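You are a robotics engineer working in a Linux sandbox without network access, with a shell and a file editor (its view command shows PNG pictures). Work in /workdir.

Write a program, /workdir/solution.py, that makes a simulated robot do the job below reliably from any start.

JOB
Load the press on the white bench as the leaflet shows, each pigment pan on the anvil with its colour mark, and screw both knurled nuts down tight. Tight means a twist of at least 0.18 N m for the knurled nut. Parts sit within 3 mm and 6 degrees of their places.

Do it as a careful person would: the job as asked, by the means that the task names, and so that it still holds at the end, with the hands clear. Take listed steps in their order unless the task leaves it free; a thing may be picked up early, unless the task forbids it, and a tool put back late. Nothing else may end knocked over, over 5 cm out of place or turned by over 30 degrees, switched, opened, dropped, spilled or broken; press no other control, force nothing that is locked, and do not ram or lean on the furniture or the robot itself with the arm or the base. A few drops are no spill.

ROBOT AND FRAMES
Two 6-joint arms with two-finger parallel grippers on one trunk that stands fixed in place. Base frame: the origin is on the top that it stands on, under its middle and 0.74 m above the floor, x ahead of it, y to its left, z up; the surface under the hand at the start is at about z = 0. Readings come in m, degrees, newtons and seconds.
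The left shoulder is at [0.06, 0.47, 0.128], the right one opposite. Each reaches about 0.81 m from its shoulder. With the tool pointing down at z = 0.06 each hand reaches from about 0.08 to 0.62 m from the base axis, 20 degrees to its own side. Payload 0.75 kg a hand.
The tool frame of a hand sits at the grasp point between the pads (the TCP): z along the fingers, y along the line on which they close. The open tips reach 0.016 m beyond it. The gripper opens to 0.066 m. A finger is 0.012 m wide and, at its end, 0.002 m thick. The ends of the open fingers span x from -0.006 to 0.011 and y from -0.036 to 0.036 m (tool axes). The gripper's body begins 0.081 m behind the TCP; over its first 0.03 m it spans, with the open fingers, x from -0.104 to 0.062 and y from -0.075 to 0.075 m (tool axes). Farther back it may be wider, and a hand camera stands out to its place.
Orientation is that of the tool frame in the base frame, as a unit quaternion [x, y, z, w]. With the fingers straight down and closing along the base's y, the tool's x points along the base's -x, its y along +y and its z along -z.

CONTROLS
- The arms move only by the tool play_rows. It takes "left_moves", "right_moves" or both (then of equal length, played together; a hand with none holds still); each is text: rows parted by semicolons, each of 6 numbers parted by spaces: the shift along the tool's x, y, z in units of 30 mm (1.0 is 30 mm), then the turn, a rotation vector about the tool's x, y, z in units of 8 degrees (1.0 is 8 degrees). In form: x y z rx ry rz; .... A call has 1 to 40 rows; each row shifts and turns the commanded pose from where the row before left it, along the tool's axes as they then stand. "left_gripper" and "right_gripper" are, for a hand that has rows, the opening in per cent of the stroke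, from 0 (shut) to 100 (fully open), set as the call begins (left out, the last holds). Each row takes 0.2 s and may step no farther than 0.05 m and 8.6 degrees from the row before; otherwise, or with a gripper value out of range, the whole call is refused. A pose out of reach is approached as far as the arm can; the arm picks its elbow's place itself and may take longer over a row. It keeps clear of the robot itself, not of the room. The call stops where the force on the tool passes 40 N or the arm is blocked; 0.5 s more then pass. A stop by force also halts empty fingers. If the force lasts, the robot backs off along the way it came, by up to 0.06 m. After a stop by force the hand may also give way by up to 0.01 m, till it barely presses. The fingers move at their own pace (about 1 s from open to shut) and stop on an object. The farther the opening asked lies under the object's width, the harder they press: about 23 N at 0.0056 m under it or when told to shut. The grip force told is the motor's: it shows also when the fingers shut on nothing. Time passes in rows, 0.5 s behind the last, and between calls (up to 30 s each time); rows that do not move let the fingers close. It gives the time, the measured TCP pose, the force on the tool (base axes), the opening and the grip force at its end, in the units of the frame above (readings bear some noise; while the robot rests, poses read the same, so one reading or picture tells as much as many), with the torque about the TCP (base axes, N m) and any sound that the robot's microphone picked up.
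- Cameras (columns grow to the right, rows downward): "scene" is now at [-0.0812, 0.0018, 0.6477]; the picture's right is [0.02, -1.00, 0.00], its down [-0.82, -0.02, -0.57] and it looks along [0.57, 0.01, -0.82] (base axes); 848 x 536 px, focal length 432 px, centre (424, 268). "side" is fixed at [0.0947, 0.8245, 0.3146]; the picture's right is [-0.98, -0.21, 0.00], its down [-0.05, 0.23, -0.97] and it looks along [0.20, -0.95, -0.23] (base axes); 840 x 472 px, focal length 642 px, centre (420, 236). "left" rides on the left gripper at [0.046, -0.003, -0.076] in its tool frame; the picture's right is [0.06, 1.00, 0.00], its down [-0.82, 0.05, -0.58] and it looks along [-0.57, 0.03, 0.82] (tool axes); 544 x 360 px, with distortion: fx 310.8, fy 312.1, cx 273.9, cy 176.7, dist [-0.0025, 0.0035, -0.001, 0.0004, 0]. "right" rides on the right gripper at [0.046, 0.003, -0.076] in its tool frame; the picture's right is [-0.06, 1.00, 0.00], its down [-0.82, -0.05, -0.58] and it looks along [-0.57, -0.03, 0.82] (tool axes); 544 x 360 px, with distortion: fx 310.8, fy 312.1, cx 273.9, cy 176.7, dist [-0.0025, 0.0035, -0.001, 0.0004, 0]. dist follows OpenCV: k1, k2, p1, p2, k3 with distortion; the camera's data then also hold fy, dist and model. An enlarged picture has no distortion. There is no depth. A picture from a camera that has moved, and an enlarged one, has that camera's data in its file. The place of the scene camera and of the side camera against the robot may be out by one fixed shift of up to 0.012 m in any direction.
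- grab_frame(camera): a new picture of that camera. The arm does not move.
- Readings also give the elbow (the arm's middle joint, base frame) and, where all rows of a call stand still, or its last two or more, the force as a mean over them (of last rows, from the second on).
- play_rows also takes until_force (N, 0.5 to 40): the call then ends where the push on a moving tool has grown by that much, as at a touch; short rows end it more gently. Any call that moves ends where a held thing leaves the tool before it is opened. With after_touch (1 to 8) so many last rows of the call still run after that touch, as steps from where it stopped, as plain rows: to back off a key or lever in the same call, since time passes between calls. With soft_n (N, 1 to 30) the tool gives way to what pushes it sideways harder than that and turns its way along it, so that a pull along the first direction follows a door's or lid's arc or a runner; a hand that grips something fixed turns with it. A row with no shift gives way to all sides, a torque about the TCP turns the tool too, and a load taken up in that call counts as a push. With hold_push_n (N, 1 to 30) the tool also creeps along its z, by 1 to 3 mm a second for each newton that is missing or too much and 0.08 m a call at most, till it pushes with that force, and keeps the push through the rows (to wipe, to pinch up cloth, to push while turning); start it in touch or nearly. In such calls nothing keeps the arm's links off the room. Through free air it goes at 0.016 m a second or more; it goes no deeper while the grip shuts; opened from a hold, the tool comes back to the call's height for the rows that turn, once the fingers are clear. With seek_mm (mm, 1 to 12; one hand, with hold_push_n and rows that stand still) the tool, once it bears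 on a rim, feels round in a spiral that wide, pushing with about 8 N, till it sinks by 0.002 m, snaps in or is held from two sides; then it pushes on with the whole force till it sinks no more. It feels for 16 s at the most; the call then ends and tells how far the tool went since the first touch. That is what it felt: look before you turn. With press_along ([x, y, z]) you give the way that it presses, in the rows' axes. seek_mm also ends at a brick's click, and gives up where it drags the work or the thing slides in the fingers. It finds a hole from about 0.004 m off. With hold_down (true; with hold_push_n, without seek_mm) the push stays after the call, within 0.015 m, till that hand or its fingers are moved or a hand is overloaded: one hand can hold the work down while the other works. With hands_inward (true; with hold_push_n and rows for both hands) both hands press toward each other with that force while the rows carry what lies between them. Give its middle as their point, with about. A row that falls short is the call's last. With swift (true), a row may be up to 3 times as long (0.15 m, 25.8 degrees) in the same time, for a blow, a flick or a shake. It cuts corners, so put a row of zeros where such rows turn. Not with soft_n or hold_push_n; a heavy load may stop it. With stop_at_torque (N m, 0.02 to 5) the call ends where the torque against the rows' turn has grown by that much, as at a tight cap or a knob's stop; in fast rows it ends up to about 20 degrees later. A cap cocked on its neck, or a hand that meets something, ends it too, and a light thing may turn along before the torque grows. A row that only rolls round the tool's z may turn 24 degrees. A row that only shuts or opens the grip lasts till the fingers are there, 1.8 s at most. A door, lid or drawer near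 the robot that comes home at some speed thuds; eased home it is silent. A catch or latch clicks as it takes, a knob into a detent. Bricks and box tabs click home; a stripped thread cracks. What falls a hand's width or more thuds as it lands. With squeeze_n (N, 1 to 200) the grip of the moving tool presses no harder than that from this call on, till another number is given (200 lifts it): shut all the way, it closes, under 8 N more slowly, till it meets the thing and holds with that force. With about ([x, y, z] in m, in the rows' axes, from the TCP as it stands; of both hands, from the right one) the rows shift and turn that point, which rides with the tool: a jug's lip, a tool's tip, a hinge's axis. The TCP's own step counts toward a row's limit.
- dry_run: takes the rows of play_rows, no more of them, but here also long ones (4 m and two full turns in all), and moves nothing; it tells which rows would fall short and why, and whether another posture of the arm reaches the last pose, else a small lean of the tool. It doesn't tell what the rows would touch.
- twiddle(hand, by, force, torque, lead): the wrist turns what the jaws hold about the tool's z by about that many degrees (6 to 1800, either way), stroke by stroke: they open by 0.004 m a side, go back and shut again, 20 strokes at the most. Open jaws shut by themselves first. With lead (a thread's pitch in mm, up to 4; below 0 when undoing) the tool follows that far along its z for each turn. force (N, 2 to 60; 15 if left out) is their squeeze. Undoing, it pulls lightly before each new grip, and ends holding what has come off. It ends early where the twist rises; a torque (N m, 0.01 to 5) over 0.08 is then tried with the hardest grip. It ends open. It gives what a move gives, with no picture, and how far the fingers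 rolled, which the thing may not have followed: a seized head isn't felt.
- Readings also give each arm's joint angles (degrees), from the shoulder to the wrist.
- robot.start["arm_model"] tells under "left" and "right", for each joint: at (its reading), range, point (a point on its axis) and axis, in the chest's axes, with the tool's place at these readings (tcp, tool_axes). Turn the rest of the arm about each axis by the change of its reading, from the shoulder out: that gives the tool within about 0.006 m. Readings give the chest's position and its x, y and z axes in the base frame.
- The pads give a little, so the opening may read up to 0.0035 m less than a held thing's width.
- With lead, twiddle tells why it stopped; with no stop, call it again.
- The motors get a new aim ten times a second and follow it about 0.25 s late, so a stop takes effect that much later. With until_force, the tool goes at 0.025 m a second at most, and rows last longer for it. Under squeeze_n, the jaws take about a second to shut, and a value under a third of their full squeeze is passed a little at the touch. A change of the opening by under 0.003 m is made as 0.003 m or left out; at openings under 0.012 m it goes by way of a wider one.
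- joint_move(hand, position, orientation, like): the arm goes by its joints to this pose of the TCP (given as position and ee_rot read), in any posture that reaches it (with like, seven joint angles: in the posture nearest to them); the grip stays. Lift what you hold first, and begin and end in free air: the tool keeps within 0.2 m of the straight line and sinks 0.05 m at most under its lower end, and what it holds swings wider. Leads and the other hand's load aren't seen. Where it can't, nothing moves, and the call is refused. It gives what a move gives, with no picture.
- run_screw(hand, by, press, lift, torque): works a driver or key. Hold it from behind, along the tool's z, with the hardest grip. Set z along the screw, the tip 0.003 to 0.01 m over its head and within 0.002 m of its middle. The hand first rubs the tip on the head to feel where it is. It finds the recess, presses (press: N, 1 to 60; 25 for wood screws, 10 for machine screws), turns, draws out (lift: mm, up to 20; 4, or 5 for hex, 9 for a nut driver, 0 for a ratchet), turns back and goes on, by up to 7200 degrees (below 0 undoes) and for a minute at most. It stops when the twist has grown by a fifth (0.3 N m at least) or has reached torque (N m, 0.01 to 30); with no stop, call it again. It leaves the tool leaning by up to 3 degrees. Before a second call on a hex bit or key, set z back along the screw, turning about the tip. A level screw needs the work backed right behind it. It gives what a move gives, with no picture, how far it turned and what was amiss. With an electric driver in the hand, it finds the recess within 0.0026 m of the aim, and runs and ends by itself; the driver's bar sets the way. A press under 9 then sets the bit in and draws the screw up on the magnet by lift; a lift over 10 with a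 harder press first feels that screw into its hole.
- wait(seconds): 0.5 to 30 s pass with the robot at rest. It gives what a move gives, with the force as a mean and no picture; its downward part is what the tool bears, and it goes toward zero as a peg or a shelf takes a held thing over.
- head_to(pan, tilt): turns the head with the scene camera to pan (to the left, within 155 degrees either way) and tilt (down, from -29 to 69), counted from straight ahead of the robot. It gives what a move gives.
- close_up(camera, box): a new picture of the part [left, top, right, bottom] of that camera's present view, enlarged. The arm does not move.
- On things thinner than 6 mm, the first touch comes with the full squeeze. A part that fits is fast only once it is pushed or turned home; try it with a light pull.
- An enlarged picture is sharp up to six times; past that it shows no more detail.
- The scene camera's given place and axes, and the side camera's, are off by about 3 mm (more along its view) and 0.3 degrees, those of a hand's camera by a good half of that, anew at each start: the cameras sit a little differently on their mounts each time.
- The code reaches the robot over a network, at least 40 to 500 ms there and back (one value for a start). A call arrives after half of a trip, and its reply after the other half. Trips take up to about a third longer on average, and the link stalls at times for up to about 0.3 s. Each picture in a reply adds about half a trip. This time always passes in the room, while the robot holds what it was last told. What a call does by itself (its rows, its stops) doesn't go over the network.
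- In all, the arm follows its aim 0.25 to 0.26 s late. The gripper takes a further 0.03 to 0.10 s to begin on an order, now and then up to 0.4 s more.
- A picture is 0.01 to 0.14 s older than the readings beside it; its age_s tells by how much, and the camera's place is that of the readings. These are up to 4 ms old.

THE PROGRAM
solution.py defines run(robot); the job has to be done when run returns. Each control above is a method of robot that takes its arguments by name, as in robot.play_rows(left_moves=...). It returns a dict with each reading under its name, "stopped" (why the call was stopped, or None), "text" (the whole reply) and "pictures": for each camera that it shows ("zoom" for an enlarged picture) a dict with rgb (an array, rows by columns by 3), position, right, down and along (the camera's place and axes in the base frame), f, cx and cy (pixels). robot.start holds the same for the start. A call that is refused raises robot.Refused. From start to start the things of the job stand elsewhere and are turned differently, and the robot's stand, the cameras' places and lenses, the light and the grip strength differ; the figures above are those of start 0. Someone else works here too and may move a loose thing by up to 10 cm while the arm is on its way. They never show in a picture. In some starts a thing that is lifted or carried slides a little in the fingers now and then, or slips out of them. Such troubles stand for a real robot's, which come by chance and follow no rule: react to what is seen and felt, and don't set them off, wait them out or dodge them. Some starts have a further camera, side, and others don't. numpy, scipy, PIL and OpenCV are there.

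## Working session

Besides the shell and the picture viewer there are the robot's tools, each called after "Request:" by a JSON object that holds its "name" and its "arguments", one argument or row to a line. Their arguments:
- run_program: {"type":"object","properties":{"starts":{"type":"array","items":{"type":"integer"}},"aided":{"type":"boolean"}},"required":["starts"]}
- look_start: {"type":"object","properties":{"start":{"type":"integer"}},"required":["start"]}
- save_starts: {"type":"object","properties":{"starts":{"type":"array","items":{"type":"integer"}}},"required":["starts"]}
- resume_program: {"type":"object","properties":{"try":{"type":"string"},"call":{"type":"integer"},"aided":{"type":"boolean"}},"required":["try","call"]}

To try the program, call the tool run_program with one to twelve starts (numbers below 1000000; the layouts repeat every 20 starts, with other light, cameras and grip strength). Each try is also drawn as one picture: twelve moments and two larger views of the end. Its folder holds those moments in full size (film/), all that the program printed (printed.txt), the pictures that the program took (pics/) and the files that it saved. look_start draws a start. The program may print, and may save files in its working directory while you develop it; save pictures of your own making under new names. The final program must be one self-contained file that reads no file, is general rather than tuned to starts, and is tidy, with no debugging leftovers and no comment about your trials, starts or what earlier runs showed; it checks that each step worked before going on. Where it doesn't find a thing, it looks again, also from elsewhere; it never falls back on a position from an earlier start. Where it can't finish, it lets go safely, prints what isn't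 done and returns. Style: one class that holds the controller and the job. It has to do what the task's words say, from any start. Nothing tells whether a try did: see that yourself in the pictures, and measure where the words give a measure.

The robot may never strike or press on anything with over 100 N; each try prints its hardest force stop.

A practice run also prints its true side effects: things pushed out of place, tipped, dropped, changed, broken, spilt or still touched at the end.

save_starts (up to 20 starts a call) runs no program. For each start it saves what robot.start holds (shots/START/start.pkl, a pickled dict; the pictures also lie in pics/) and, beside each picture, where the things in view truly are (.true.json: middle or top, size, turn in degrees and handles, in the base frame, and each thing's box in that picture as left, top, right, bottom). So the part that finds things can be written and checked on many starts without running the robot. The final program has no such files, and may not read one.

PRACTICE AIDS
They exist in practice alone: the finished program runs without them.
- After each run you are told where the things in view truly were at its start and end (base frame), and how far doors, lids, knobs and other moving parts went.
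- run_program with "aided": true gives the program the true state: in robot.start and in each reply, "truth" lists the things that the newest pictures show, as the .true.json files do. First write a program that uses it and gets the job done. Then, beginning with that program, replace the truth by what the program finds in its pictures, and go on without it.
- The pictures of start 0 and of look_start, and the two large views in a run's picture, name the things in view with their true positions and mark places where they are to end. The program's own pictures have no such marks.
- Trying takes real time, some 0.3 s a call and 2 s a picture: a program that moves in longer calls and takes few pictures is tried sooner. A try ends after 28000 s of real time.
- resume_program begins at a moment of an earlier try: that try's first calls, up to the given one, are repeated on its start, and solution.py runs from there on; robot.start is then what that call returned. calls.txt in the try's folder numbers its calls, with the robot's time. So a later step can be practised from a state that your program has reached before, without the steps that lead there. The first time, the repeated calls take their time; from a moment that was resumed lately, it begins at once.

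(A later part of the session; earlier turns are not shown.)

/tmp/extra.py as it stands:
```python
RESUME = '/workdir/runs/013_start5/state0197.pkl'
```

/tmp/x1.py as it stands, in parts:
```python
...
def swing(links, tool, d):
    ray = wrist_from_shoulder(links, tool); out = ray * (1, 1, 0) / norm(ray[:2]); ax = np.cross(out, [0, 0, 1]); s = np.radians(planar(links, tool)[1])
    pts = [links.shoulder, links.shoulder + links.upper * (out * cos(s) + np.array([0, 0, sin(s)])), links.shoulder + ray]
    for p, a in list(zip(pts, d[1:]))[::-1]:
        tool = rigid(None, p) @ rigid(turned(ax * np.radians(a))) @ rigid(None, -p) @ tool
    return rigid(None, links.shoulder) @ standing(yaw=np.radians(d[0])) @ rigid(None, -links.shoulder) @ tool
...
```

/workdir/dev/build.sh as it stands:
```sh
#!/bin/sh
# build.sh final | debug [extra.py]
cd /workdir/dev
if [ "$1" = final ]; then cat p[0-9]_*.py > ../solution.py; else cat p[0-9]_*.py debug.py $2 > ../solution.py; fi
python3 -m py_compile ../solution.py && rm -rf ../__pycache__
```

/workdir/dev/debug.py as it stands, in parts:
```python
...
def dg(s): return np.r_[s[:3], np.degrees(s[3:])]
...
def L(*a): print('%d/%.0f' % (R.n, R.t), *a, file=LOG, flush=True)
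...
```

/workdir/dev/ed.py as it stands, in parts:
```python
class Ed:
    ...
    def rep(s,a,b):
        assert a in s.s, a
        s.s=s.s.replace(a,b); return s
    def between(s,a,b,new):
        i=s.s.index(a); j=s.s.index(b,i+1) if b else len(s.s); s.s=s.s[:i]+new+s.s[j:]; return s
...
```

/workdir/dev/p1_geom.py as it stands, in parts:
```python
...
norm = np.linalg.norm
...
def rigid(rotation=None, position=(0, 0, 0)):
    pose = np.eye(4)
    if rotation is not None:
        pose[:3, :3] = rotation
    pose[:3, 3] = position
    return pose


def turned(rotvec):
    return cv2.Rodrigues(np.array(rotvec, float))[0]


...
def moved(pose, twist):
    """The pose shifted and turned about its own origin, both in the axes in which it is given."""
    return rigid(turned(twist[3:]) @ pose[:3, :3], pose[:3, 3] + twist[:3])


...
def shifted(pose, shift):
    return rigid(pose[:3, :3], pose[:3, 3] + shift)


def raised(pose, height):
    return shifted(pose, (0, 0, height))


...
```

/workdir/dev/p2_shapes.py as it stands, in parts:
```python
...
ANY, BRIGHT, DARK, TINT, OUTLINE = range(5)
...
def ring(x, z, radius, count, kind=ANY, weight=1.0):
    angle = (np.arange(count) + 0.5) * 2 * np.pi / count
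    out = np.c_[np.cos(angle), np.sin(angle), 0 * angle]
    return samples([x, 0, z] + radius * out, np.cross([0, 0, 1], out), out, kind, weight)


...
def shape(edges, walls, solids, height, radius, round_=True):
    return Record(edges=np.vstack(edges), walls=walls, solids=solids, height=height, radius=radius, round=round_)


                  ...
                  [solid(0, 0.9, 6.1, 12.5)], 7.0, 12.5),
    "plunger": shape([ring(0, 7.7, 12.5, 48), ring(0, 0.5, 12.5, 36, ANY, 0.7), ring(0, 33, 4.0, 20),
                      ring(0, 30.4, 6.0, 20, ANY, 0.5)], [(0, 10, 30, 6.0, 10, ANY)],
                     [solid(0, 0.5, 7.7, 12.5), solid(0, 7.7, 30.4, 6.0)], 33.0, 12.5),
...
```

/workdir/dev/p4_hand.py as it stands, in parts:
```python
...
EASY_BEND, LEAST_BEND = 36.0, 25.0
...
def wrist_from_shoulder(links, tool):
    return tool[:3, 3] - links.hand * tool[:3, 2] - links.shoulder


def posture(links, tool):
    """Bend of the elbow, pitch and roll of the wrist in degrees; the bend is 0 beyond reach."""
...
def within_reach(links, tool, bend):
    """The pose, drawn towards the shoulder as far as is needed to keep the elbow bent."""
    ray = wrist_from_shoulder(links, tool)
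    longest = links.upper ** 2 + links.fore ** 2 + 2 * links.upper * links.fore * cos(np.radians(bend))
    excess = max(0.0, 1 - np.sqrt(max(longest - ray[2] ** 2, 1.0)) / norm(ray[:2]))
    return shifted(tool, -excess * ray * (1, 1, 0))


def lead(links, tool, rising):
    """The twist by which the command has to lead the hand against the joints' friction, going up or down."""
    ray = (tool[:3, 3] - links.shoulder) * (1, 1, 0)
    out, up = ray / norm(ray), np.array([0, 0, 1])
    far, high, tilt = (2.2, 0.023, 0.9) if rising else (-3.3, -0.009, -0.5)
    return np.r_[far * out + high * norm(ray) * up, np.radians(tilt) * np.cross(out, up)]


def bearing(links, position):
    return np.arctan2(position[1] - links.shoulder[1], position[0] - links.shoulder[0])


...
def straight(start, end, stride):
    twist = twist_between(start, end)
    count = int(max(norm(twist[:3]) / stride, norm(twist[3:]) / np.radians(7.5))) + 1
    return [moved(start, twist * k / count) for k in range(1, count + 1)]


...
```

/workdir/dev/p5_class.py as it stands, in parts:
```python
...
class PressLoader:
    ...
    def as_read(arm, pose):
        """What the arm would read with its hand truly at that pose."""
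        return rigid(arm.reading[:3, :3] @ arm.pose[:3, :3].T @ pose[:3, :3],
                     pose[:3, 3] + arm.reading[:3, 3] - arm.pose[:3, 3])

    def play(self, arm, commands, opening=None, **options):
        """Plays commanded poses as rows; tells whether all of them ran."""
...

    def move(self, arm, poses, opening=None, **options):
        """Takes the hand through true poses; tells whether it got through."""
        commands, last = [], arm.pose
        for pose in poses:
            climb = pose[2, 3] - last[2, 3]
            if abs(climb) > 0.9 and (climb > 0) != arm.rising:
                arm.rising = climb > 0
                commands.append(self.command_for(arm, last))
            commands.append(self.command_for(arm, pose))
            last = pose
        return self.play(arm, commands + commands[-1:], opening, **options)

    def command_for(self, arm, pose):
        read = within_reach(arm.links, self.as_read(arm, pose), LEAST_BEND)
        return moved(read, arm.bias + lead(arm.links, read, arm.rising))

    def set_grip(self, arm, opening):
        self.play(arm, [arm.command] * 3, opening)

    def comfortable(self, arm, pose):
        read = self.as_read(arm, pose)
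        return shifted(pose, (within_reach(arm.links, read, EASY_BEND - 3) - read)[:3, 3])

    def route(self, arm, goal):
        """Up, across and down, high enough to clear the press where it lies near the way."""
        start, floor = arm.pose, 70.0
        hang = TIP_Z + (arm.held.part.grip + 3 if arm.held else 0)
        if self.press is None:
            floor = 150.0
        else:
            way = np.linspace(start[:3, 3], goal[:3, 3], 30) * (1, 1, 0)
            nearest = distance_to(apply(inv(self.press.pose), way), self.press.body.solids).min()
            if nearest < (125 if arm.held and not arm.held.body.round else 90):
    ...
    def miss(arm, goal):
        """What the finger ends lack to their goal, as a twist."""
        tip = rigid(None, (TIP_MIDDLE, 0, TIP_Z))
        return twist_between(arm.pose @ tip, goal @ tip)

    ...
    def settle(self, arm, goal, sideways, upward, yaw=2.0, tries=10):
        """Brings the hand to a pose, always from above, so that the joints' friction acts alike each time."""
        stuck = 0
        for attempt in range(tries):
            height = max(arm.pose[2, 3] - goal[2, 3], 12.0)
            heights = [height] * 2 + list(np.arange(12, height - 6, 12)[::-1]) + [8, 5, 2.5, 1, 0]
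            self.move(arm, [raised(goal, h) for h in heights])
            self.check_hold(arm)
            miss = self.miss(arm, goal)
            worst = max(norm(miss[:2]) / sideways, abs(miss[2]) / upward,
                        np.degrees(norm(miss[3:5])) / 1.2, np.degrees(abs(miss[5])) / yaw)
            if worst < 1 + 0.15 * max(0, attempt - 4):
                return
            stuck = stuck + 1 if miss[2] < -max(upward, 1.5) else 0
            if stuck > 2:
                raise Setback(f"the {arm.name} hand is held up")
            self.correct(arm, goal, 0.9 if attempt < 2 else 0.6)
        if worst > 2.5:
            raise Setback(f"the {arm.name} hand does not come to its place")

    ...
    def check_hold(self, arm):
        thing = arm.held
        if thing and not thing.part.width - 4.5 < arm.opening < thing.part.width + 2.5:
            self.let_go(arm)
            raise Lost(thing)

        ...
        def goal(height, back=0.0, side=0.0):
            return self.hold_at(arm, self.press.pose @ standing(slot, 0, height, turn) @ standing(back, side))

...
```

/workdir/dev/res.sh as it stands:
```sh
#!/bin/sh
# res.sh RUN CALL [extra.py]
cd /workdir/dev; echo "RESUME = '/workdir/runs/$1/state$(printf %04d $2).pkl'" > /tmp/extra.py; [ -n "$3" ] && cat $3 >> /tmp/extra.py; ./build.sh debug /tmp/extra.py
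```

```bash
cd /workdir; sed -n 360,700p dev/p5_class.py; cat dev/p9_run.py
```

```text
        thing = arm.held
        if thing and not thing.part.width - 4.5 < arm.opening < thing.part.width + 2.5:
            self.let_go(arm)
            raise Lost(thing)

    def sightings(self, camera, view, kind):
        """Everything in a picture that looks like a part of this kind, as its score, pose and colour."""
        body, expected, eye = SHAPES[kind], PARTS[kind], self.where(camera)
        ray = eye[:3, :3] @ np.r_[(view.size / 2 - view.centre) / view.focal, 1]
        middle = eye[:3, 3] - ray * eye[2, 3] / ray[2]
        turns = (0,) if body.round else np.radians(np.arange(0, 360 if kind == "press" else 180, 2.5))
        white = np.percentile(view.rgb.reshape(-1, 3), 85, axis=0)
        found = []
        for _, pose in search(view, body, inv(eye) @ standing(middle[0], middle[1], expected.foot), 290, turns,
                              7 if body.round else 2):
            for _ in range(2):
                match = refine(view, body, pose, pose, spread(3, 5, 1, 3))
                pose = match.pose
            colour, mottle = colour_at(view, pose, expected.face)
            whole = match.seen / shown(body, level_edges(body, inv(pose)[:3, 3]), pose, ())[:, 10].sum()
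            if match.score > 0.45 and whole > 0.7 and expected.shade in shades(colour / white, mottle):
                ray = (eye @ pose)[:3, 3] - eye[:3, 3]
                place = eye[:3, 3] + ray * (expected.foot - eye[2, 3]) / ray[2]
                found.append(Record(score=match.score * min(whole, 1), pose=standing(*place, yaw_of(eye @ pose)),
                                    colour=colour / white, view=view, camera=camera))
        return found

    def viewpoints(self):
        """Sets of pictures of the bench: first from the head, then from each hand."""
        for arm in self.arms:
            self.park(arm)
        for pan, tilt in ((0, 58), (8, 63)):
            self.note(self.robot.head_to(pan=pan, tilt=tilt))
            wide = make_view(self.robot.grab_frame(camera="scene")["pictures"]["scene"])
            self.follow(self.head, wide.pose)
            self.bench = Record(view=wide, eye=self.head.pose)
            yield [(self.head, self.enlarged("scene", wide, self.head, [(x, y, 10) for x in (90, 520) for y in ys]))
                   for ys in SURVEY_STRIPS]
        for arm in self.arms:
            side = np.sign(arm.links.shoulder[1])
            for x, y in ((230, 330), (230, 150), (120, 230), (200, 20)):
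                self.travel(arm, standing(x, y * side, 190, -0.3 * side) @ holding(0, -10), FULL_OPENING)
                yield [(arm.camera, self.hand_view(arm))]
            self.park(arm)

    def is_taken(self, kind, pose):
        """Whether a known thing already stands there."""
        points = apply(pose, [(0, 0, 0)] if SHAPES[kind].round else [(x, 0, 0) for x in (-70, 0, 70)])
        for thing in self.things:
            local = apply(inv(self.where(thing)), points)
            local[:, 2] = thing.body.solids[0].low + 1
            if distance_to(local, thing.body.solids).max() < 3:
                return True
        return False

    def survey(self):
        """Finds the press and all parts that are not known."""
        for pictures in self.viewpoints():
            for kind in PARTS:
                if self.lacking(kind):
                    found = [each for camera, view in pictures for each in self.sightings(camera, view, kind)]
                    for each in sorted(found, key=lambda s: -s.score):
                        if self.lacking(kind) and not self.is_taken(kind, each.pose):
                            self.adopt(kind, each)
            if not any(self.lacking(kind) for kind in PARTS):
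                return
        raise Setback("not found: " + ", ".join(PARTS[kind].name for kind in PARTS if self.lacking(kind)))

    def lacking(self, kind):
        return max(1, sum(step[0] == kind for step in STEPS)) > sum(thing.kind == kind for thing in self.things)

    def adopt(self, kind, sighting):
        thing = self.new_frame(sighting.pose, None, spread(10, 0.2, 0.1, 3),
                               kind=kind, body=SHAPES[kind], part=PARTS[kind], hue=hue_of(sighting.colour), slot=None,
                               confirmed=False)
        self.things.append(thing)
        self.sees(sighting.camera, sighting.view, thing)
        if kind != "press":
            self.loosen(thing, spread(0.5, 1.2, 0.4, 0))
        else:
            for other in self.things:
                if other.slot is not None:
                    other.parent = thing
            self.press, view = thing, sighting.view
            white = np.percentile(view.rgb.reshape(-1, 3), 85, axis=0)
            pose = inv(self.where(sighting.camera)) @ thing.pose
            for x in ANVILS:
                points = [(x + dx, MARK_Y + dy, BASE_TOP) for dx in range(-10, 11, 4) for dy in (-2, 0, 2)]
                self.marks.setdefault(x, hue_of(colour_at(view, pose, points)[0] / white))

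    def forget(self, thing):
        self.things = [other for other in self.things if other is not thing]

    # ------------------------------------------------------------ planning

    def clearance(self, tool, opening, ignored):
        points = apply(tool, hand_points(round(opening)))
        lowest, best = points[:, 2].min(), 40.0
        for body, pose in [(t.body, self.where(t)) for t in self.things if t is not ignored] + [(TRUNK, np.eye(4))]:
            solids = [s for s in body.solids if s.high + pose[2, 3] > lowest + 0.5]
            if solids and norm(pose[:2, 3] - tool[:2, 3]) < body.radius + 190:
                near = points[points[:, 2] < pose[2, 3] + body.height + best]
                best = distance_to(apply(inv(pose), near), solids).min(initial=best)
        return best

    def awkwardness(self, arm, tool, thing):
        """What speaks against holding a thing with the tool there."""
        read = self.as_read(arm, tool)
        bend, pitch, roll = posture(arm.links, read)
        _, high_pitch, high_roll = posture(arm.links, within_reach(arm.links, raised(read, 150 - read[2, 3]), EASY_BEND))
        if (bend < LEAST_BEND + 3 or bend > 155 or pitch < 20 or max(pitch, high_pitch) > 122
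                or max(abs(roll), abs(high_roll), abs(np.degrees(swivel(arm.links, tool)))) > 163):
            return np.inf
        opening = thing.part.width + SPARE_OPENING
        gap = min(self.clearance(self.comfortable(arm, raised(tool, h)) if h else tool, opening, thing)
                  for h in ((0, 35, 70) if bend < 50 else (0,)))
        return (max(0, 56 - bend) / 14) ** 2 + (abs(roll) / 220) ** 2 + (8 / gap) ** 2 if gap > 1.5 else np.inf

    def stance(self, arm, thing, place, grip):
        """The best of the poses in which the thing can be held at a place, as its cost and the thing's pose."""
        turns = np.arange(0, 2 * np.pi, np.pi / (12 if thing.body.round else 1))
        poses = [place @ standing(yaw=turn) for turn in turns]
        return min(((self.awkwardness(arm, pose @ grip, thing), pose) for pose in poses), key=lambda item: item[0])

    def carry_plan(self, thing, source, target, arms):
        """The best way for one hand to take a thing from one place to another."""
        best = Record(cost=np.inf)
        for lean in (0, 8, -8, 16, -16, 24, -24):
            for arm in arms:
                cost, grip = (lean / 14) ** 2 + 0.2 * (lean < 0), holding(thing.part.grip, lean)
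                if cost < best.cost:
                    cost += self.stance(arm, thing, target, grip)[0]
                if cost < best.cost:
                    more, pose = self.stance(arm, thing, source, grip)
                    if cost + more < best.cost:
                        best = Record(cost=cost + more, arm=arm, grip=grip, turn=yaw_of(inv(source) @ pose))
        return best

    def is_bare(self, points):
        """Whether the bench's own top shows at all of these points."""
        view = self.bench.view
        white = np.percentile(view.rgb.reshape(-1, 3), 75, axis=0)
        rgb = lookup(view.rgb, project(view, apply(inv(self.bench.eye), points))[None])[0] / white
        return bool((rgb.min(1) > 0.4).all() and (rgb.max(1) < 1.22 * rgb.min(1)).all())

    def resting_places(self, thing):
        """Free places on the bench where one hand can leave a thing for the other, the roomiest first."""
        half = (thing.body.radius + 12, thing.part.width / 2 + 20)
        outline_ = np.array([(x, y, 0) for x in np.linspace(-half[0], half[0], 15)
                             for y in np.linspace(-half[1], half[1], 5)])
        found = []
        for x in range(130, 300, 20):
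            for y in range(-100, 101, 25):
                for yaw in (0,) if thing.body.round else np.radians((0, 45, 90, 135)):
                    place = standing(x, y, 0, yaw)
                    points = apply(place, outline_)
                    room = min(distance_to(apply(inv(self.where(t)), points + (0, 0, 12)), t.body.solids).min()
                               for t in self.things if t is not thing)
                    room = min(room, norm(points, axis=1).min() - 65)
                    if room > 10 and self.is_bare(points):
                        found.append((min(room, 50) - 0.15 * (x + abs(y)), place))
        return [place for _, place in sorted(found, key=lambda item: -item[0])[:4]]

    def plan(self, thing, slot):
        """The next carry of a thing: to its place on the press, or to where the other hand takes it over."""
        source, target = self.where(thing), self.slot_pose(thing, slot, thing.part.release)
        best = self.carry_plan(thing, source, target, self.arms)
        best.rest = None
        lowest = best.cost - (0.5 if thing.kind == "nut" else 3.5)
        for place in self.resting_places(thing) if lowest > 0.8 else ():
            first = self.carry_plan(thing, source, place, self.arms)
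            if first.cost < lowest:
                second = self.carry_plan(thing, place, target, self.arms)
                if first.cost + second.cost < lowest:
                    best, best.rest, lowest = first, place, first.cost + second.cost - 0.3
        if best.cost == np.inf:
            raise Setback(f"no hand can bring the {thing.part.name} to its place")
        return best

    def slot_pose(self, thing, slot, height):
        return self.press.pose @ standing(slot, 0, height)

    # ------------------------------------------------------------ handling

    def pick(self, arm, thing, grip, turn):
        self.attach_turned(thing, turn)
        opening = thing.part.width + SPARE_OPENING
        self.travel(arm, raised(self.where(thing) @ grip, 50 + thing.body.height - thing.part.grip), opening)
        self.loosen(thing, spread(2, 0.3, 0.1, 1))
        self.look(arm, thing)
        above = thing.body.height - thing.part.grip + 7 if thing.kind != "plunger" else 12
        self.settle(arm, raised(self.where(thing) @ grip, above), 1.5, 2.0)
        self.look_closely(arm, thing)
        self.settle(arm, self.where(thing) @ grip, 0.8, 0.5 if thing.part.grip < 4 else 1.2)
        self.set_grip(arm, 0)
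        pose = inv(arm.pose) @ self.where(thing)
        pose[1, 3] = 0
        self.attach(thing, arm, pose, spread(0.6, 0.6, 1.0, 1.5))
        arm.held, thing.slot = thing, None
        self.check_hold(arm)
        self.rise(arm, 35)
        self.check_hold(arm)

    def attach_turned(self, thing, turn):
        thing.pose = thing.pose @ standing(yaw=turn)

    def let_go(self, arm, opening=None):
        thing, arm.held = arm.held, None
        self.attach(thing, None, self.where(thing), spread(1.5, 1.5, 2, 2))
        if opening:
            self.set_grip(arm, opening)

    def hold_at(self, arm, place):
        """The tool's pose that puts the held thing at a place."""
        return place @ inv(arm.held.pose)

    def put_on_bench(self, arm, place):
        thing = arm.held
        cost, place = self.stance(arm, thing, place, inv(thing.pose))
        if cost == np.inf:
            raise Setback(f"the {thing.part.name} cannot be put down")
        self.travel(arm, raised(self.hold_at(arm, place), 45))
        self.measure_held(arm)
        self.look_around(arm, self.hand_view(arm), thing)
        self.settle(arm, raised(self.hold_at(arm, place), 14), 3, 2)
        self.lower(arm, raised(self.hold_at(arm, place), -12), 2.5)
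        self.let_go(arm, thing.part.width + SPARE_OPENING)
        self.attach(thing, None, standing(*self.where(thing)[:2, 3], 0, yaw_of(thing.pose)), spread(3, 0.3, 0.2, 2))
        self.rise(arm, 45)
        self.look(arm, thing)

    def put_on_press(self, arm, slot):
        thing = arm.held
        cost, place = self.stance(arm, thing, self.slot_pose(thing, slot, thing.part.release), inv(thing.pose))
        if cost == np.inf:
            raise Setback(f"the {thing.part.name} cannot be held at its place")
        turn = yaw_of(inv(self.press.pose) @ place)

        def goal(height, back=0.0, side=0.0):
            return self.hold_at(arm, self.press.pose @ standing(slot, 0, height, turn) @ standing(back, side))

        entry, yaw = thing.part.entry, 2.0 if thing.body.round else 0.25
        if thing.body.round:
            self.travel(arm, goal(POST_TOP + 26, 14 * (entry > 50)))
            self.measure_held(arm)
            self.look(arm, self.press)
            if entry < 50:
                self.settle(arm, self.comfortable(arm, goal(entry + 32)), 3, 3)
                self.look(arm, self.press)
        else:
            self.travel(arm, goal(POST_TOP + 24, 0, 32))
            self.measure_held(arm)
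            self.look(arm, self.press)
            for side in (32, -32):
                self.settle(arm, goal(POST_TOP + 7, 0, side), 3, 2)
                self.look(arm, self.press)
        self.settle(arm, goal(entry + 4), 1.0, 1.2, 2 * yaw)
        self.measure_held(arm)
        if thing.body.round:
            self.look(arm, self.press)
        self.settle(arm, goal(entry + 2.5), thing.part.slack, 1.2, yaw)
        left = self.lower(arm, goal(thing.part.release), 2.5 if thing.body.round else 3.5)
        return left

    def release(self, arm, slot):
        thing = arm.held
        turn = yaw_of(inv(self.press.pose) @ self.where(thing))
        self.let_go(arm, thing.part.width + SPARE_OPENING)
        self.attach(thing, self.press, standing(slot, 0, thing.part.seat, turn), spread(1.5, 1.5, 3, 1))
        thing.slot, thing.confirmed = slot, False
        self.rise(arm, 25)
        self.look(arm, self.press)
        if thing.body.round:
            self.sees(arm.camera, self.close_view(arm, thing), thing)

    @staticmethod
    def is_seated(thing):
        """A tile lies half hidden in its collar, where it is either down or far from it."""
        offset, leeway = thing.pose[:3, 3] - (thing.slot, 0, thing.part.seat), 2.0 if thing.kind == "tile" else 1.0
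        return (thing.confirmed and norm(offset[:2]) < 1.9 * leeway and -4 < offset[2] < 2.2 * leeway
                and tilt_of(thing.pose) < 5 * leeway)

    def choose(self, kind, slot):
        loose = [thing for thing in self.things if thing.kind == kind and (kind, thing.slot) not in self.done]
        if kind != "pan":
            return min(loose, key=lambda thing: norm(self.where(thing)[:2, 3] - self.press.pose[:2, 3]))
        slots = [slot] + [x for x in ANVILS if x != slot and (kind, x) not in self.done]
        return min(permutations(loose), key=lambda pans: sum(wrapped(pan.hue - self.marks[x]) ** 2
                                                             for pan, x in zip(pans, slots)))[0]

    def install(self, kind, slot):
        for _ in range(4):
            try:
                thing = self.choose(kind, slot)
                plan = self.plan(thing, slot)
                arm = plan.arm
                for other in self.arms:
                    if other is not arm:
                        self.park(other)
                self.pick(arm, thing, plan.grip, plan.turn)
                if plan.rest is not None:
                    self.put_on_bench(arm, plan.rest)
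                    continue
                self.put_on_press(arm, slot)
                if kind == "nut":
                    return self.screw(arm, slot)
                self.release(arm, slot)
                if self.is_seated(thing):
                    return
            except Lost as loss:
                self.forget(loss.thing)
                self.survey()
        raise Setback(f"the {PARTS[kind].name} does not sit")

    def screw(self, arm, slot):
        raise Setback("nut")

    def work(self):
        try:
            if self.press is None:
                for arm in self.arms:
                    self.park(arm)
                    self.find_fingers(arm)
                self.survey()
            for step in STEPS[len(self.done):]:
                self.install(*step)
                self.done.append(step)
        except Setback as setback:
            print("Not finished:", setback)


def run(robot):
    PressLoader(robot).work()
```

```bash
cd /workdir; cat dev/p3_vision.py; cat dev/debug.py; cat /tmp/x1.py; cat dev/sm.py dev/ed.py
```

```text
# ---------------------------------------------------------------- pictures

GAMMA = 2.2


def make_view(picture):
    """A picture with its lens, its stated pose and the channels, linear in light, in which edges are sought."""
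    rgb = np.asarray(picture["rgb"], np.float32)
    light = 255 * (rgb / 255) ** GAMMA
    r, g, b = cv2.split(light)
    tint = norm(rgb - rgb.mean(2, keepdims=True), axis=2) * 1.5
    channels = cv2.merge([(r + g + b) / 3, (r - b) / 2, (2 * g - r - b) / 3.5, tint])
    level = 255 * (cv2.GaussianBlur(channels[..., 0], (0, 0), 1.5) / 255) ** (1 / GAMMA) + 2
    gain = cv2.merge([8 / np.sqrt(level) / (GAMMA * (level / 255) ** (GAMMA - 1))] * 3 + [8 / np.sqrt(level)])
    axes = np.array([picture["right"], picture["down"], picture["along"]], float).T
    return Record(rgb=rgb, channels=cv2.GaussianBlur(channels, (0, 0), 0.7), gain=gain, size=np.array(rgb.shape[1::-1]),
                  pose=rigid(Rotation.from_matrix(axes).as_matrix(), np.array(picture["position"]) * 1000),
                  focal=np.array([picture["f"], picture.get("fy", picture["f"])], float),
                  centre=np.array([picture["cx"], picture["cy"]]) - 0.5,
                  lens=np.array(picture.get("dist", np.zeros(5)), float), free=np.ones(rgb.shape[:2], np.uint8))


def project(view, points):
    """Pixels of points in the camera's frame."""
    flat = np.clip(points[..., :2] / np.maximum(points[..., 2:], 1.0), -4, 4)
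    x, y = flat[..., :1], flat[..., 1:]
    k1, k2, p1, p2, k3 = view.lens
    r = np.minimum(x * x + y * y, 1.5)
    flat = flat * (1 + r * (k1 + r * (k2 + r * k3))) + np.concatenate(
        [2 * p1 * x * y + p2 * (r + 2 * x * x), p1 * (r + 2 * y * y) + 2 * p2 * x * y], -1)
    return flat * view.focal + view.centre


def lookup(image, pixels):
    """Interpolated values of an image at a table of pixels."""
    pixels = np.asarray(pixels, np.float32)
    return cv2.remap(image, pixels[..., 0], pixels[..., 1], cv2.INTER_LINEAR, borderMode=cv2.BORDER_REPLICATE)


def in_sight(view, pixels):
    inside = (pixels > 2).all(-1) & (pixels < view.size - 3).all(-1)
    cells = np.clip(np.round(pixels), 0, view.size - 1).astype(int)
    return inside & (view.free[cells[..., 1], cells[..., 0]] > 0)


def mask_fingers(view, tool, opening):
    """Marks the pixels that the fingers cover; tool is their frame as the camera sees it."""
    for side in (-1, 1):
        for hull in FINGER_HULLS:
            pixels = project(view, apply(tool, on_finger(hull, side, opening)))
            cv2.fillConvexPoly(view.free, cv2.convexHull(np.round(pixels).astype(np.int32)), 0)
    rim = int(view.focal[0] * 0.006) + 2
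    view.free = cv2.erode(view.free, cv2.getStructuringElement(cv2.MORPH_ELLIPSE, (2 * rim + 1, 2 * rim + 1)))


def shown(body, edges, pose, covers):
    """The edge samples that neither the shape itself nor its covers hide from the camera."""
    keep = ~hidden(edges[:, :3], inv(pose)[:3, 3], body.solids, -0.2)
    for other, other_pose in covers:
        back = inv(other_pose)
        keep &= ~hidden(apply(back @ pose, edges[:, :3]), back[:3, 3], other.solids, 0.6)
    return edges[keep]


def traced(view, body, pose, covers=()):
    """The edge samples of a shape that should show, with their pixels and outward normals."""
    edges = shown(body, edges_seen_from(body, inv(pose)[:3, 3]), pose, covers)
    points = apply(pose, edges[:, :3])
    pixels = project(view, points)
    keep = (points[:, 2] > 15) & in_sight(view, pixels)
    edges, points, pixels = edges[keep], points[keep], pixels[keep]
    tangent = project(view, points + 0.05 * edges[:, 3:6] @ pose[:3, :3].T) - pixels
    outward = project(view, points + 0.05 * edges[:, 6:9] @ pose[:3, :3].T) - pixels
    normals = np.c_[-tangent[:, 1], tangent[:, 0]] / (norm(tangent, axis=1, keepdims=True) + 1e-9)
    normals *= np.where((normals * outward).sum(1, keepdims=True) < 0, -1, 1)
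    return Record(points=edges[:, :3], pixels=pixels, normals=normals, kinds=edges[:, 9].astype(int),
                  weights=edges[:, 10], depth=float(np.median(points[:, 2])) if len(points) else 1.0)


def contrast(change, kind):
    """Strength of an edge of the given kind from the channels' change in the outward direction."""
    if kind in (ANY, OUTLINE):
        return norm(change[..., :3], axis=-1)
    return np.maximum({BRIGHT: -change[..., 0], DARK: change[..., 0], TINT: -change[..., 3]}[kind], 0)


def edge_candidates(view, trace, reach):
    """Offsets and strengths of the four best edges along each sample's normal."""
    offsets = np.arange(-reach - 1, reach + 1.01, 0.5)
    across = trace.normals[:, ::-1] * (-1, 1)
    ray = trace.pixels[:, None] + offsets[:, None] * trace.normals[:, None]
    profile = sum(lookup(view.channels, ray + k * across[:, None]) for k in (-1.5, 0, 1.5)) / 3
    change, offsets = profile[:, 2:] - profile[:, :-2], offsets[1:-1]
    strength, weighted = np.zeros((2,) + change.shape[:2])
    gain = lookup(view.gain, ray[:, 1:-1])
    for kind in set(trace.kinds):
        rows = trace.kinds == kind
        strength[rows], weighted[rows] = contrast(change[rows], kind), contrast(change[rows] * gain[rows], kind)
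    before, middle, after = strength[:, :-2], strength[:, 1:-1], strength[:, 2:]
    peak = (middle >= before) & (middle > after) & in_sight(view, ray[:, 2:-2])
    place = offsets[1:-1] + 0.25 * (before - after) / np.minimum(before - 2 * middle + after, -1e-6)
    middle = np.where(peak, weighted[:, 1:-1], 0)
    best = np.argsort(-middle, axis=1)[:, :4]
    return np.take_along_axis(place, best, 1), np.take_along_axis(middle, best, 1)


def refine(view, body, start, prior, covariance, covers=(), blur=1.5):
    """Fits a shape to the edges, held loosely to the prior pose; a seventh unknown lets all edges lie a bit outward."""
    pose, information, score, seen = start, np.zeros((6, 6)), 0.0, 0
    stiffness = np.pad(inv(covariance), (0, 1))
    width = None
    for _ in range(12):
        trace = traced(view, body, pose, covers)
        seen = trace.weights.sum()
        if seen < 10:
            return Record(pose=pose, information=np.zeros((6, 6)), score=0.0, seen=seen, surprise=0.0)
        scale = view.focal[0] / trace.depth
        finest = np.hypot(0.8, 0.09 * scale)
        last = width is not None and width <= 1.02 * finest
        width = max(finest, blur * scale if width is None else width * 0.62)
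        offsets, strengths = edge_candidates(view, trace, np.ceil(2.5 * width + 1))
        presence = strengths ** 2 / (strengths ** 2 + 2.7 ** 2)
        points = apply(pose, trace.points)
        pull = trace.normals * view.focal / points[:, 2:]
        pull = np.c_[pull, -(pull * points[:, :2]).sum(1) / points[:, 2]] @ pose[:3, :3]
        jacobian = np.c_[pull, np.cross(trace.points, pull), np.ones(len(pull))]
        noise = np.hypot(0.12, 0.035 * scale) * np.sqrt(max(1.0, seen / 25)) * max(1.0, width / 1.5)
        stiffness[6, 6] = np.hypot(0.3, 0.04 * scale) ** -2
        step, away = np.zeros(7), np.r_[step_of(inv(prior) @ pose), 0]
        for _ in range(4):
            misses = offsets - (jacobian @ step)[:, None]
            votes = presence * np.sqrt(strengths / (strengths + 12)) * np.exp(-0.5 * (misses / width) ** 2)
            votes *= (trace.weights * np.sqrt(votes.max(1)) / (votes.sum(1) + 0.03))[:, None]
            normal = jacobian.T @ (jacobian * votes.sum(1)[:, None]) / noise ** 2
            step += np.linalg.solve(normal + stiffness,
                                    jacobian.T @ (votes * misses).sum(1) / noise ** 2 - stiffness @ (away + step))
        information = normal[:6, :6] - np.outer(normal[6, :6], normal[6, :6]) / (normal[6, 6] + stiffness[6, 6])
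        pose = pose @ nudge(step[:6])
        support = presence * (strengths / (strengths + 12)) ** 0.15 * np.exp(-0.5 * (misses / width) ** 2)
        score = trace.weights @ support.max(1) / seen
        if last:
            break
    away = step_of(inv(prior) @ pose)
    return Record(pose=pose, information=information, score=score, seen=seen, surprise=away @ stiffness[:6, :6] @ away)


def search(view, body, pose, radius, turns, count, covers=()):
    """The best supported poses of a shape that is slid and turned in its own plane, with their support."""
    cell = (1.0 if body.round else 1.6) * (1.0 if radius < 60 else 1.4)
    half, rim = int(radius / cell) + 1, int(body.radius / cell) + 2
    steps = np.arange(-half - rim, half + rim + 1) * cell
    grid = np.stack(np.meshgrid(steps, steps, [0.0]), -1)[:, :, 0]
    blur = 0.5 * cell * view.focal[0] / max(norm(pose[:3, 3]), 60)
    smooth, gains = cv2.GaussianBlur(view.channels, (0, 0), blur), 1 / cv2.GaussianBlur(1 / view.gain, (0, 0), 2 * blur)

    @cache
    def slopes(level):
        points = apply(pose, grid + (0, 0, level))
        pixels = project(view, points)
        flat, visible = lookup(smooth, pixels), in_sight(view, pixels) & (points[..., 2] > 15)
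        gain = lookup(gains, pixels) * visible[..., None]
        return [cv2.Sobel(flat, -1, *axis, scale=0.125) * gain for axis in ((1, 0), (0, 1))]

    @cache
    def support(level, kind, sector):
        (gx, gy), a, b = slopes(level), cos(sector * np.pi / 12), sin(sector * np.pi / 12)
        strength = np.maximum(contrast(a * gx + b * gy, kind) - 0.7 * contrast(a * gy - b * gx, ANY), 0)
        return strength / (strength + 6)

    edges = shown(body, level_edges(body, inv(pose)[:3, 3]), pose, covers)
    edges = edges[::max(1, len(edges) // 110)]
    best, best_turn = np.zeros((2, 2 * half + 1, 2 * half + 1), np.float32)
    for turn in turns:
        cells = np.round(apply(standing(yaw=turn), edges[:, :3])[:, :2] / cell).astype(int) + rim
        sectors = np.round((np.arctan2(edges[:, 7], edges[:, 6]) + turn) * 12 / np.pi).astype(int)
        votes = np.zeros_like(best)
        for (x, y), sector, (level, kind, weight) in zip(cells, sectors, edges[:, (2, 9, 10)].tolist()):
            layer = support(round(level), int(kind), sector % (12 if kind in (ANY, OUTLINE) else 24))
            votes += weight * layer[y:y + len(votes), x:x + len(votes)]
        votes = cv2.GaussianBlur(votes, (0, 0), 0.7) - 0.6 * cv2.GaussianBlur(votes, (0, 0), 4)
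        best_turn[votes > best] = turn
        best = np.maximum(best, votes)
    peaks = np.argwhere((best >= cv2.dilate(best, np.ones((7, 7)))) & (best > 0))
    peaks = sorted(peaks, key=lambda p: -best[p[0], p[1]])[:count]
    return [(best[y, x], pose @ standing((x - half) * cell, (y - half) * cell, 0, best_turn[y, x])) for y, x in peaks]


def fit(view, body, pose, covariance, covers=()):
    """Pose of a shape in the camera's frame, given a guess and its covariance."""
    sigma = np.sqrt(np.diag(covariance))
    starts = []
    if not body.solids:
        starts = [(0, pose @ standing(x * sigma[0], y * sigma[1])) for x, y in ((-1.5, 0), (1.5, 0), (0, 1.5), (0, -1.5))]
    elif sigma[:2].max() > 0.8:
        turns = (0,) if body.round or sigma[5] < 0.01 else np.linspace(-2, 2, 7) * sigma[5]
        for rise in (0,) if sigma[2] < 2.0 else (-1.5, 0, 1.5):
            starts += search(view, body, pose @ standing(z=rise * sigma[2]), 3.5 * sigma[:2].max() + 2, turns, 2, covers)
    starts = [pose] + [start for _, start in sorted(starts, key=lambda item: -item[0])[:4]]
    fits = [refine(view, body, start, pose, covariance, covers, 1.0 if body.round else 1.5) for start in starts]
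    best = max(fits, key=lambda f: f.score * f.seen ** 0.5 * np.exp(-f.surprise / 120))
    again = refine(view, body, best.pose, pose, covariance, covers, 0.5)
    return again if again.score > 0.97 * best.score else best


def doubt(view, body, pose):
    """Covariance of what blur, glare and the coarse shape add to a fitted pose."""
    distance = norm(pose[:3, 3]) + 1
    blur = 0.3 * distance / view.focal[0] + 0.02
    share = blur / min(body.radius, 40)
    ray = np.r_[pose[:3, 3] @ pose[:3, :3], 0, 0, 0]
    return spread(0.6 * blur, 0.6 * blur, (200 if body.round else 50) * share, 30 * share) + np.outer(ray, ray) * (0.7 * share) ** 2


def colour_at(view, pose, points):
    """Median colour of some points of a shape, and how much their brightness varies."""
    rgb = lookup(view.rgb, project(view, apply(pose, points))[None])[0]
    low, middle, high = np.percentile(rgb.sum(1), (10, 50, 90))
    return np.median(rgb, 0), (high - low) / (middle + 30)


def hue_of(colour):
    r, g, b = colour
    return np.arctan2(np.sqrt(3) * (g - b), 2 * r - g - b)


def shades(colour, mottle):
    """The descriptions that suit a colour, which is given as a share of the bench's white."""
    strong, plain = colour.max() > 1.45 * colour.min() + 0.04, mottle < 0.33
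    suits = {"tinted": strong and plain, "brass": strong and not plain and colour[2] < 0.5 * colour[1],
             "light": not strong and plain and colour.mean() > 0.3, "dark": not strong and colour.mean() < 0.36}
    return [name for name in suits if suits[name]]


import time, pickle, traceback, os
np.set_printoptions(precision=1, suppress=True, linewidth=200)
OBS = []
LOG = open('log.txt', 'w')
def dg(s): return np.r_[s[:3], np.degrees(s[3:])]
class Counting:
    def __init__(s, r): s.r = r; s.n = 0; s.t = 0; s.start = r.start; s.Refused = r.Refused
    def __getattr__(s, k):
        def f(**a):
            s.n += 1; x = getattr(s.r, k)(**a); s.t = x.get('time_s', s.t); s.last = x
            extra = [q for q in x if not any(w in q for w in ('_position', '_ee_rot', '_force', '_torque', '_grip_width', '_joint', '_elbow', 'chest', 'head pan', 'joints allow', 'time_s', 'text', 'pictures', 'stopped', 'taken', 'truth', 'mean force', 'times; it has'))]
            if x.get('stopped') or extra: L('!!', k, x.get('stopped'), {q: x[q] for q in extra})
            return x
        return f
def L(*a): print('%d/%.0f' % (R.n, R.t), *a, file=LOG, flush=True)
_fit = fit
def fit(*a):
    global LASTFIT
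    LASTFIT = _fit(*a); return LASTFIT
class Debug(PressLoader):
    pic = None
    def flush(s):
        if s.pic is not None: cv2.imwrite('o%04d.jpg' % s.pic[0], s.pic[2][..., ::-1]); s.pic = None
    def observe(s, camera, view, frame, body, covers=(), least=0.4):
        guess, _, cov = s.relation(camera, frame)
        ok = super().observe(camera, view, frame, body, covers, least); f = LASTFIT
        name = lambda b: next((k for k in SHAPES if SHAPES[k] is b), 'fingers')
        arm = camera.parent
        OBS.append(dict(n=R.n, kind=name(body), guess=guess, cov=cov, covers=[(name(b), p) for b, p in covers], tool=inv(camera.pose) if arm else None, opening=arm and arm.opening, pose=f.pose, score=f.score, ok=ok, held=bool(arm) and arm.held is frame))
        if s.pic is None or s.pic[1] is not view:
            s.flush(); im = np.clip((view.rgb / 255) ** 0.75 * 255, 0, 255).astype(np.uint8); s.pic = (R.n, view, cv2.resize(im, None, fx=1.5, fy=1.5, interpolation=cv2.INTER_CUBIC))
        for u in (traced(view, body, f.pose, covers).pixels + .5) * 1.5 - .5:
            cv2.circle(s.pic[2], (int(u[0] * 16), int(u[1] * 16)), 13, (0, 255, 255) if ok else (255, 0, 0), -1, cv2.LINE_AA, 4)
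        if f.seen >= 10: L('   see', getattr(frame, 'kind', 'fingers'), 'ok' if ok else 'NO', '%.2f/%d/%.0f%s' % (f.score, f.seen, f.surprise, 'z' if view.focal[0] > 450 else ''), dg(step_of(inv(guess) @ f.pose)), 'sd', dg(np.sqrt(np.diag(cov))))
        return ok
    def move(s, arm, poses, opening=None, **o):
        r = super().move(arm, poses, opening, **o)
        L('      mv', len(poses), 'z%.1f' % poses[-1][2, 3], 'miss', dg(s.miss(arm, poses[-1])), 'bias', dg(arm.bias), 'F', np.array(R.last[arm.name + '_force']), 'w%.1f' % arm.opening, 'post', posture(arm.links, arm.reading).round())
        return r
    def look(s, arm, thing):
        L('  look', thing.kind)
        v = super().look(arm, thing); L('  err', dg(twist_between(arm.reading, arm.pose))); return v
    def measure_held(s, arm):
        super().measure_held(arm); L('  held', dg(step_of(arm.held.pose @ holding(arm.held.part.grip, 0))))
    def plan(s, thing, slot):
        t = time.time(); p = super().plan(thing, slot)
        L('PLAN', thing.kind, slot, p.arm.name, 'cost %.1f' % p.cost, 'lean %.0f' % np.degrees(np.arcsin(p.grip[0, 2])), 'rest', None if p.rest is None else p.rest[:2, 3], '%.1fs' % (time.time() - t)); return p
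    def is_seated(s, thing):
        r = super().is_seated(thing); L('SEATED', thing.kind, r, thing.pose[:3, 3] - (thing.slot, 0, thing.part.seat), 'tilt %.1f' % tilt_of(thing.pose)); return r
    def survey(s):
        L('SURVEY')
        try: super().survey()
        finally: L('found', [(t.kind, s.where(t)[:3, 3].round().astype(int).tolist()) for t in s.things], 'head', dg(twist_between(s.head.reading, s.head.pose)))
    def install(s, kind, slot):
        s.flush(); L('STEP', kind, slot)
        if kind in SAVE:
            keep = [a.wide for a in s.arms], s.bench.view
            def slim(v): return Record(**{**v.__dict__, 'rgb': v.rgb.astype(np.uint8), 'channels': None, 'gain': None})
            for a in s.arms: a.wide = slim(a.wide)
            s.bench.view = slim(s.bench.view)
            pickle.dump({k: v for k, v in s.__dict__.items() if k not in ('robot', 'pic')}, open('state%04d.pkl' % R.n, 'wb'))
            for a, w in zip(s.arms, keep[0]): a.wide = w
            s.bench.view = keep[1]
        return super().install(kind, slot)
SAVE = ('collar', 'tile', 'plunger', 'plate', 'bar', 'nut')
def wrap(name):
    def f(s, *a, **k):
        L(' ' + name, *[x for x in a if isinstance(x, (int, float, str))])
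        try: r = getattr(PressLoader, name)(s, *a, **k)
        except Setback as e: L(' ' + name, 'RAISED', e); raise
        if isinstance(r, (int, float)): L(' ' + name, '-> %.1f' % r)
        return r
    setattr(Debug, name, f)
for _n in WRAP if 'WRAP' in globals() else 'pick put_on_bench put_on_press release settle lower screw travel set_grip'.split(): wrap(_n)
def run(robot):
    global R
    R = Counting(robot); d = Debug.__new__(Debug) if 'RESUME' in globals() else Debug(R); d.robot = R
    try:
        if 'RESUME' in globals():
            d.__dict__.update(pickle.load(open(RESUME, 'rb'))); d.bench.view.rgb = d.bench.view.rgb.astype(np.float32)
            for t in d.things: t.body, t.part = SHAPES[t.kind], PARTS[t.kind]
            R.n = int(RESUME[-8:-4])
        d.work()
    finally: d.flush(); L('END'); pickle.dump(OBS, open('obs.pkl', 'wb'))
def planar(links, tool):
    ray = wrist_from_shoulder(links, tool); bend = np.radians(posture(links, tool)[0]); r = norm(ray[:2]); out = ray * (1, 1, 0) / r
    s = np.arctan2(ray[2], r) + np.arctan2(links.fore * sin(bend), links.upper + links.fore * cos(bend))
    t = np.arctan2(tool[2, 2], tool[:3, 2] @ out)
    return np.degrees([np.arctan2(ray[1], ray[0]), s, -bend, t - (s - bend), np.arcsin(tool[:3, 2] @ np.cross([0, 0, 1], out))])
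def swing(links, tool, d):
    ray = wrist_from_shoulder(links, tool); out = ray * (1, 1, 0) / norm(ray[:2]); ax = np.cross(out, [0, 0, 1]); s = np.radians(planar(links, tool)[1])
    pts = [links.shoulder, links.shoulder + links.upper * (out * cos(s) + np.array([0, 0, sin(s)])), links.shoulder + ray]
    for p, a in list(zip(pts, d[1:]))[::-1]:
        tool = rigid(None, p) @ rigid(turned(ax * np.radians(a))) @ rigid(None, -p) @ tool
    return rigid(None, links.shoulder) @ standing(yaw=np.radians(d[0])) @ rigid(None, -links.shoulder) @ tool
def run(robot):
    global R
    R = Counting(robot); d = Debug(R)
    for arm in d.arms: d.park(arm)
    for arm in d.arms:
        sd = np.sign(arm.links.shoulder[1])
        for r in (280, 400, 480, 525):
            g = standing(60 + r * 0.8, sd * (470 - r * 0.6), 125, -sd * 0.64) @ holding(0, 0)
            d.play(arm, straight(arm.command, g, 30))
            for k in (1, -1, 1, -1):
                path = [swing(arm.links, g, k * a * np.array([1, 1, 1, -2])) for a in (2.5, 2.5, 2, 1.5, 1, 0.6, 0.3, 0, 0)]
                d.play(arm, path)
                L(arm.name, r, k, (planar(arm.links, g) - planar(arm.links, arm.reading)).round(2).tolist(), dg(twist_between(arm.reading, g)), np.array(R.last[arm.name + '_force']), '%.0f' % planar(arm.links, g)[2])
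        d.park(arm)
import sys,re
# compact summary of a log: sm.py rundir [from to]
L=open(sys.argv[1]+'/log.txt').read().splitlines()
if len(sys.argv)>2:
    a,b=int(sys.argv[2]),int(sys.argv[3]); pat=sys.argv[4] if len(sys.argv)>4 else '.'
    for l in L:
        if a<=int(l.split('/')[0])<=b and re.search(pat,l): print(re.sub(r' +',' ',l).replace('[ ','[').replace(' ]',']')[:190])
else:
    for l in L:
        if re.search(r'PLAN|SEATED|RAISED|!!|SURVEY|END|fingers|put_on_press ->|NOTE',l): print(re.sub(r' +',' ',l)[:150])
class Ed:
    def __init__(s,f): s.f=f; s.s=open(f).read()
    def rep(s,a,b):
        assert a in s.s, a
        s.s=s.s.replace(a,b); return s
    def between(s,a,b,new):
        i=s.s.index(a); j=s.s.index(b,i+1) if b else len(s.s); s.s=s.s[:i]+new+s.s[j:]; return s
    def __enter__(s): return s
    def __exit__(s,t,*a):
        if t is None: open(s.f,'w').write(s.s)
```

```bash
cd /workdir/dev; cat > /tmp/e.py <<'EOF'
import sys; sys.path.insert(0,'/workdir/dev')
from ed import Ed
with Ed('p4_hand.py') as e:
    e.between('def lead(', 'def bearing(', '''def swing(links, tool, turns):
    """The pose after base, shoulder, elbow and wrist have turned by so many degrees, leftward and upward."""
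    ray = wrist_from_shoulder(links, tool)
    across = np.array([ray[1], -ray[0], 0]) / norm(ray[:2])
    bend = np.radians(posture(links, tool)[0])
    upper = turned(across * np.arctan2(links.fore * sin(bend), links.upper + links.fore * cos(bend))) @ ray / norm(ray)
    joints = ((0 * ray, np.array([0, 0, 1])), (0 * ray, across), (links.upper * upper, across), (ray, across))
    for (point, axis), turn in reversed(list(zip(joints, np.radians(turns)))):
        centre = links.shoulder + point
        tool = rigid(turned(turn * axis), centre) @ shifted(tool, -centre)
    return tool


def led(links, tool, rising, lift=0.0):
    """The command that leads the joints against their friction, to a pose or to a lift above it that moves them all."""
    reach = norm(tool[:2, 3] - links.shoulder[:2])
    lead = (0.2, 0.0055 * max(reach - 230, 0), 0.5, -0.2) if rising else (-0.15, -0.45, -0.2, 0.0)
    return swing(links, tool, lead + np.degrees(lift / (reach + 260)) * np.array([0.3, 1, 1, -2]))


''')
with Ed('p5_class.py') as e:
    e.between('    def move(', '    def set_grip', '''    def move(self, arm, poses, opening=None, **options):
        """Takes the hand through true poses; tells whether it got through."""
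        return self.play(arm, self.commands_for(arm, poses + poses[-1:]), opening, **options)

    def commands_for(self, arm, poses):
        commands, last = [], arm.pose
        for pose in poses:
            climb = pose[2, 3] - last[2, 3]
            if abs(climb) > 0.9 and (climb > 0) != arm.rising:
                arm.rising = climb > 0
                commands.append(led(arm.links, self.aim(arm, last), arm.rising))
            commands.append(led(arm.links, self.aim(arm, pose), arm.rising))
            last = pose
        return commands

    def aim(self, arm, pose):
        return moved(within_reach(arm.links, self.as_read(arm, pose), LEAST_BEND), arm.bias)

    def approach(self, arm, goal, lift=12.0):
        """Comes to a pose from above, so that the joints' friction acts alike each time."""
        height = arm.pose[2, 3] - goal[2, 3]
        poses = [raised(goal, h) for h in np.arange(height, lift + 5, -12)]
        if norm(arm.pose[:2, 3] - goal[:2, 3]) > 6:
            top = raised(arm.pose, max(0, lift - height))
            poses = [top] + straight(top, raised(goal, max(height, lift)), 15) + poses
        commands, aim = self.commands_for(arm, poses), self.aim(arm, goal)
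        commands += [led(arm.links, aim, True, lift)] * 2
        commands += [led(arm.links, aim, False, share * lift) for share in (0.95, 0.65, 0.4, 0.2, 0.08, 0, 0)]
        arm.rising = False
        self.play(arm, commands)

''')
    e.between('        """Brings the hand to a pose, always', '            self.check_hold(arm)\n            miss', '''        """Approaches a pose again and again, each time allowing for the last miss."""
        stuck = 0
        for attempt in range(tries):
            self.approach(arm, goal)
''')
    e.rep('''-4 < offset[2] < 2.2 * leeway''','''abs(offset[2]) < 4.5''')
with Ed('p2_shapes.py') as e:
    e.rep('''shape([ring(0, 7.7, 12.5, 48), ring(0, 0.5, 12.5, 36, ANY, 0.7), ring(0, 33, 4.0, 20),
                      ring(0, 30.4, 6.0, 20, ANY, 0.5)]''','''shape([ring(0, 7.7, 12.6, 48), ring(0, 0.5, 12.6, 36, ANY, 0.7), ring(0, 33, 4.0, 20),
                      ring(0, 30.2, 6.1, 20, ANY, 0.5)]''')
with Ed('debug.py') as e:
    e.rep('''    def look(s, arm''','''    def approach(s, arm, goal, *a):
        super().approach(arm, goal, *a)
        L('      ap', 'z%.1f' % goal[2, 3], 'miss', dg(s.miss(arm, goal)), 'bias', dg(arm.bias), 'F', np.array(R.last[arm.name + '_force']), 'w%.1f' % arm.opening, 'post', posture(arm.links, arm.reading).round())
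    def look(s, arm''')
EOF
python3 /tmp/e.py; ls ../runs/013_start5/*.pkl ../runs/014_start5/*.pkl; ./res.sh 013_start5 197; echo ok
```

```text
../runs/013_start5/obs.pkl
../runs/013_start5/state0106.pkl
../runs/013_start5/state0137.pkl
../runs/013_start5/state0165.pkl
../runs/013_start5/state0197.pkl
../runs/014_start5/obs.pkl
../runs/014_start5/state0197.pkl
../runs/014_start5/state0224.pkl
../runs/014_start5/state0255.pkl
../runs/014_start5/state0291.pkl
../runs/014_start5/state0319.pkl
ok
```

```bash
cd /workdir/dev; ./res.sh 014_start5 291; head -3 ../runs/014_start5/calls.txt | cut -c1-200; sed -n 289,293p ../runs/014_start5/calls.txt | cut -c1-120
```

```text
1 3.5 s play_rows
2 3.7 s grab_frame
3 6.7 s play_rows
289 565.9 s play_rows
290 566.2 s grab_frame
291 566.6 s close_up
292 572.9 s play_rows
293 578.0 s play_rows
```

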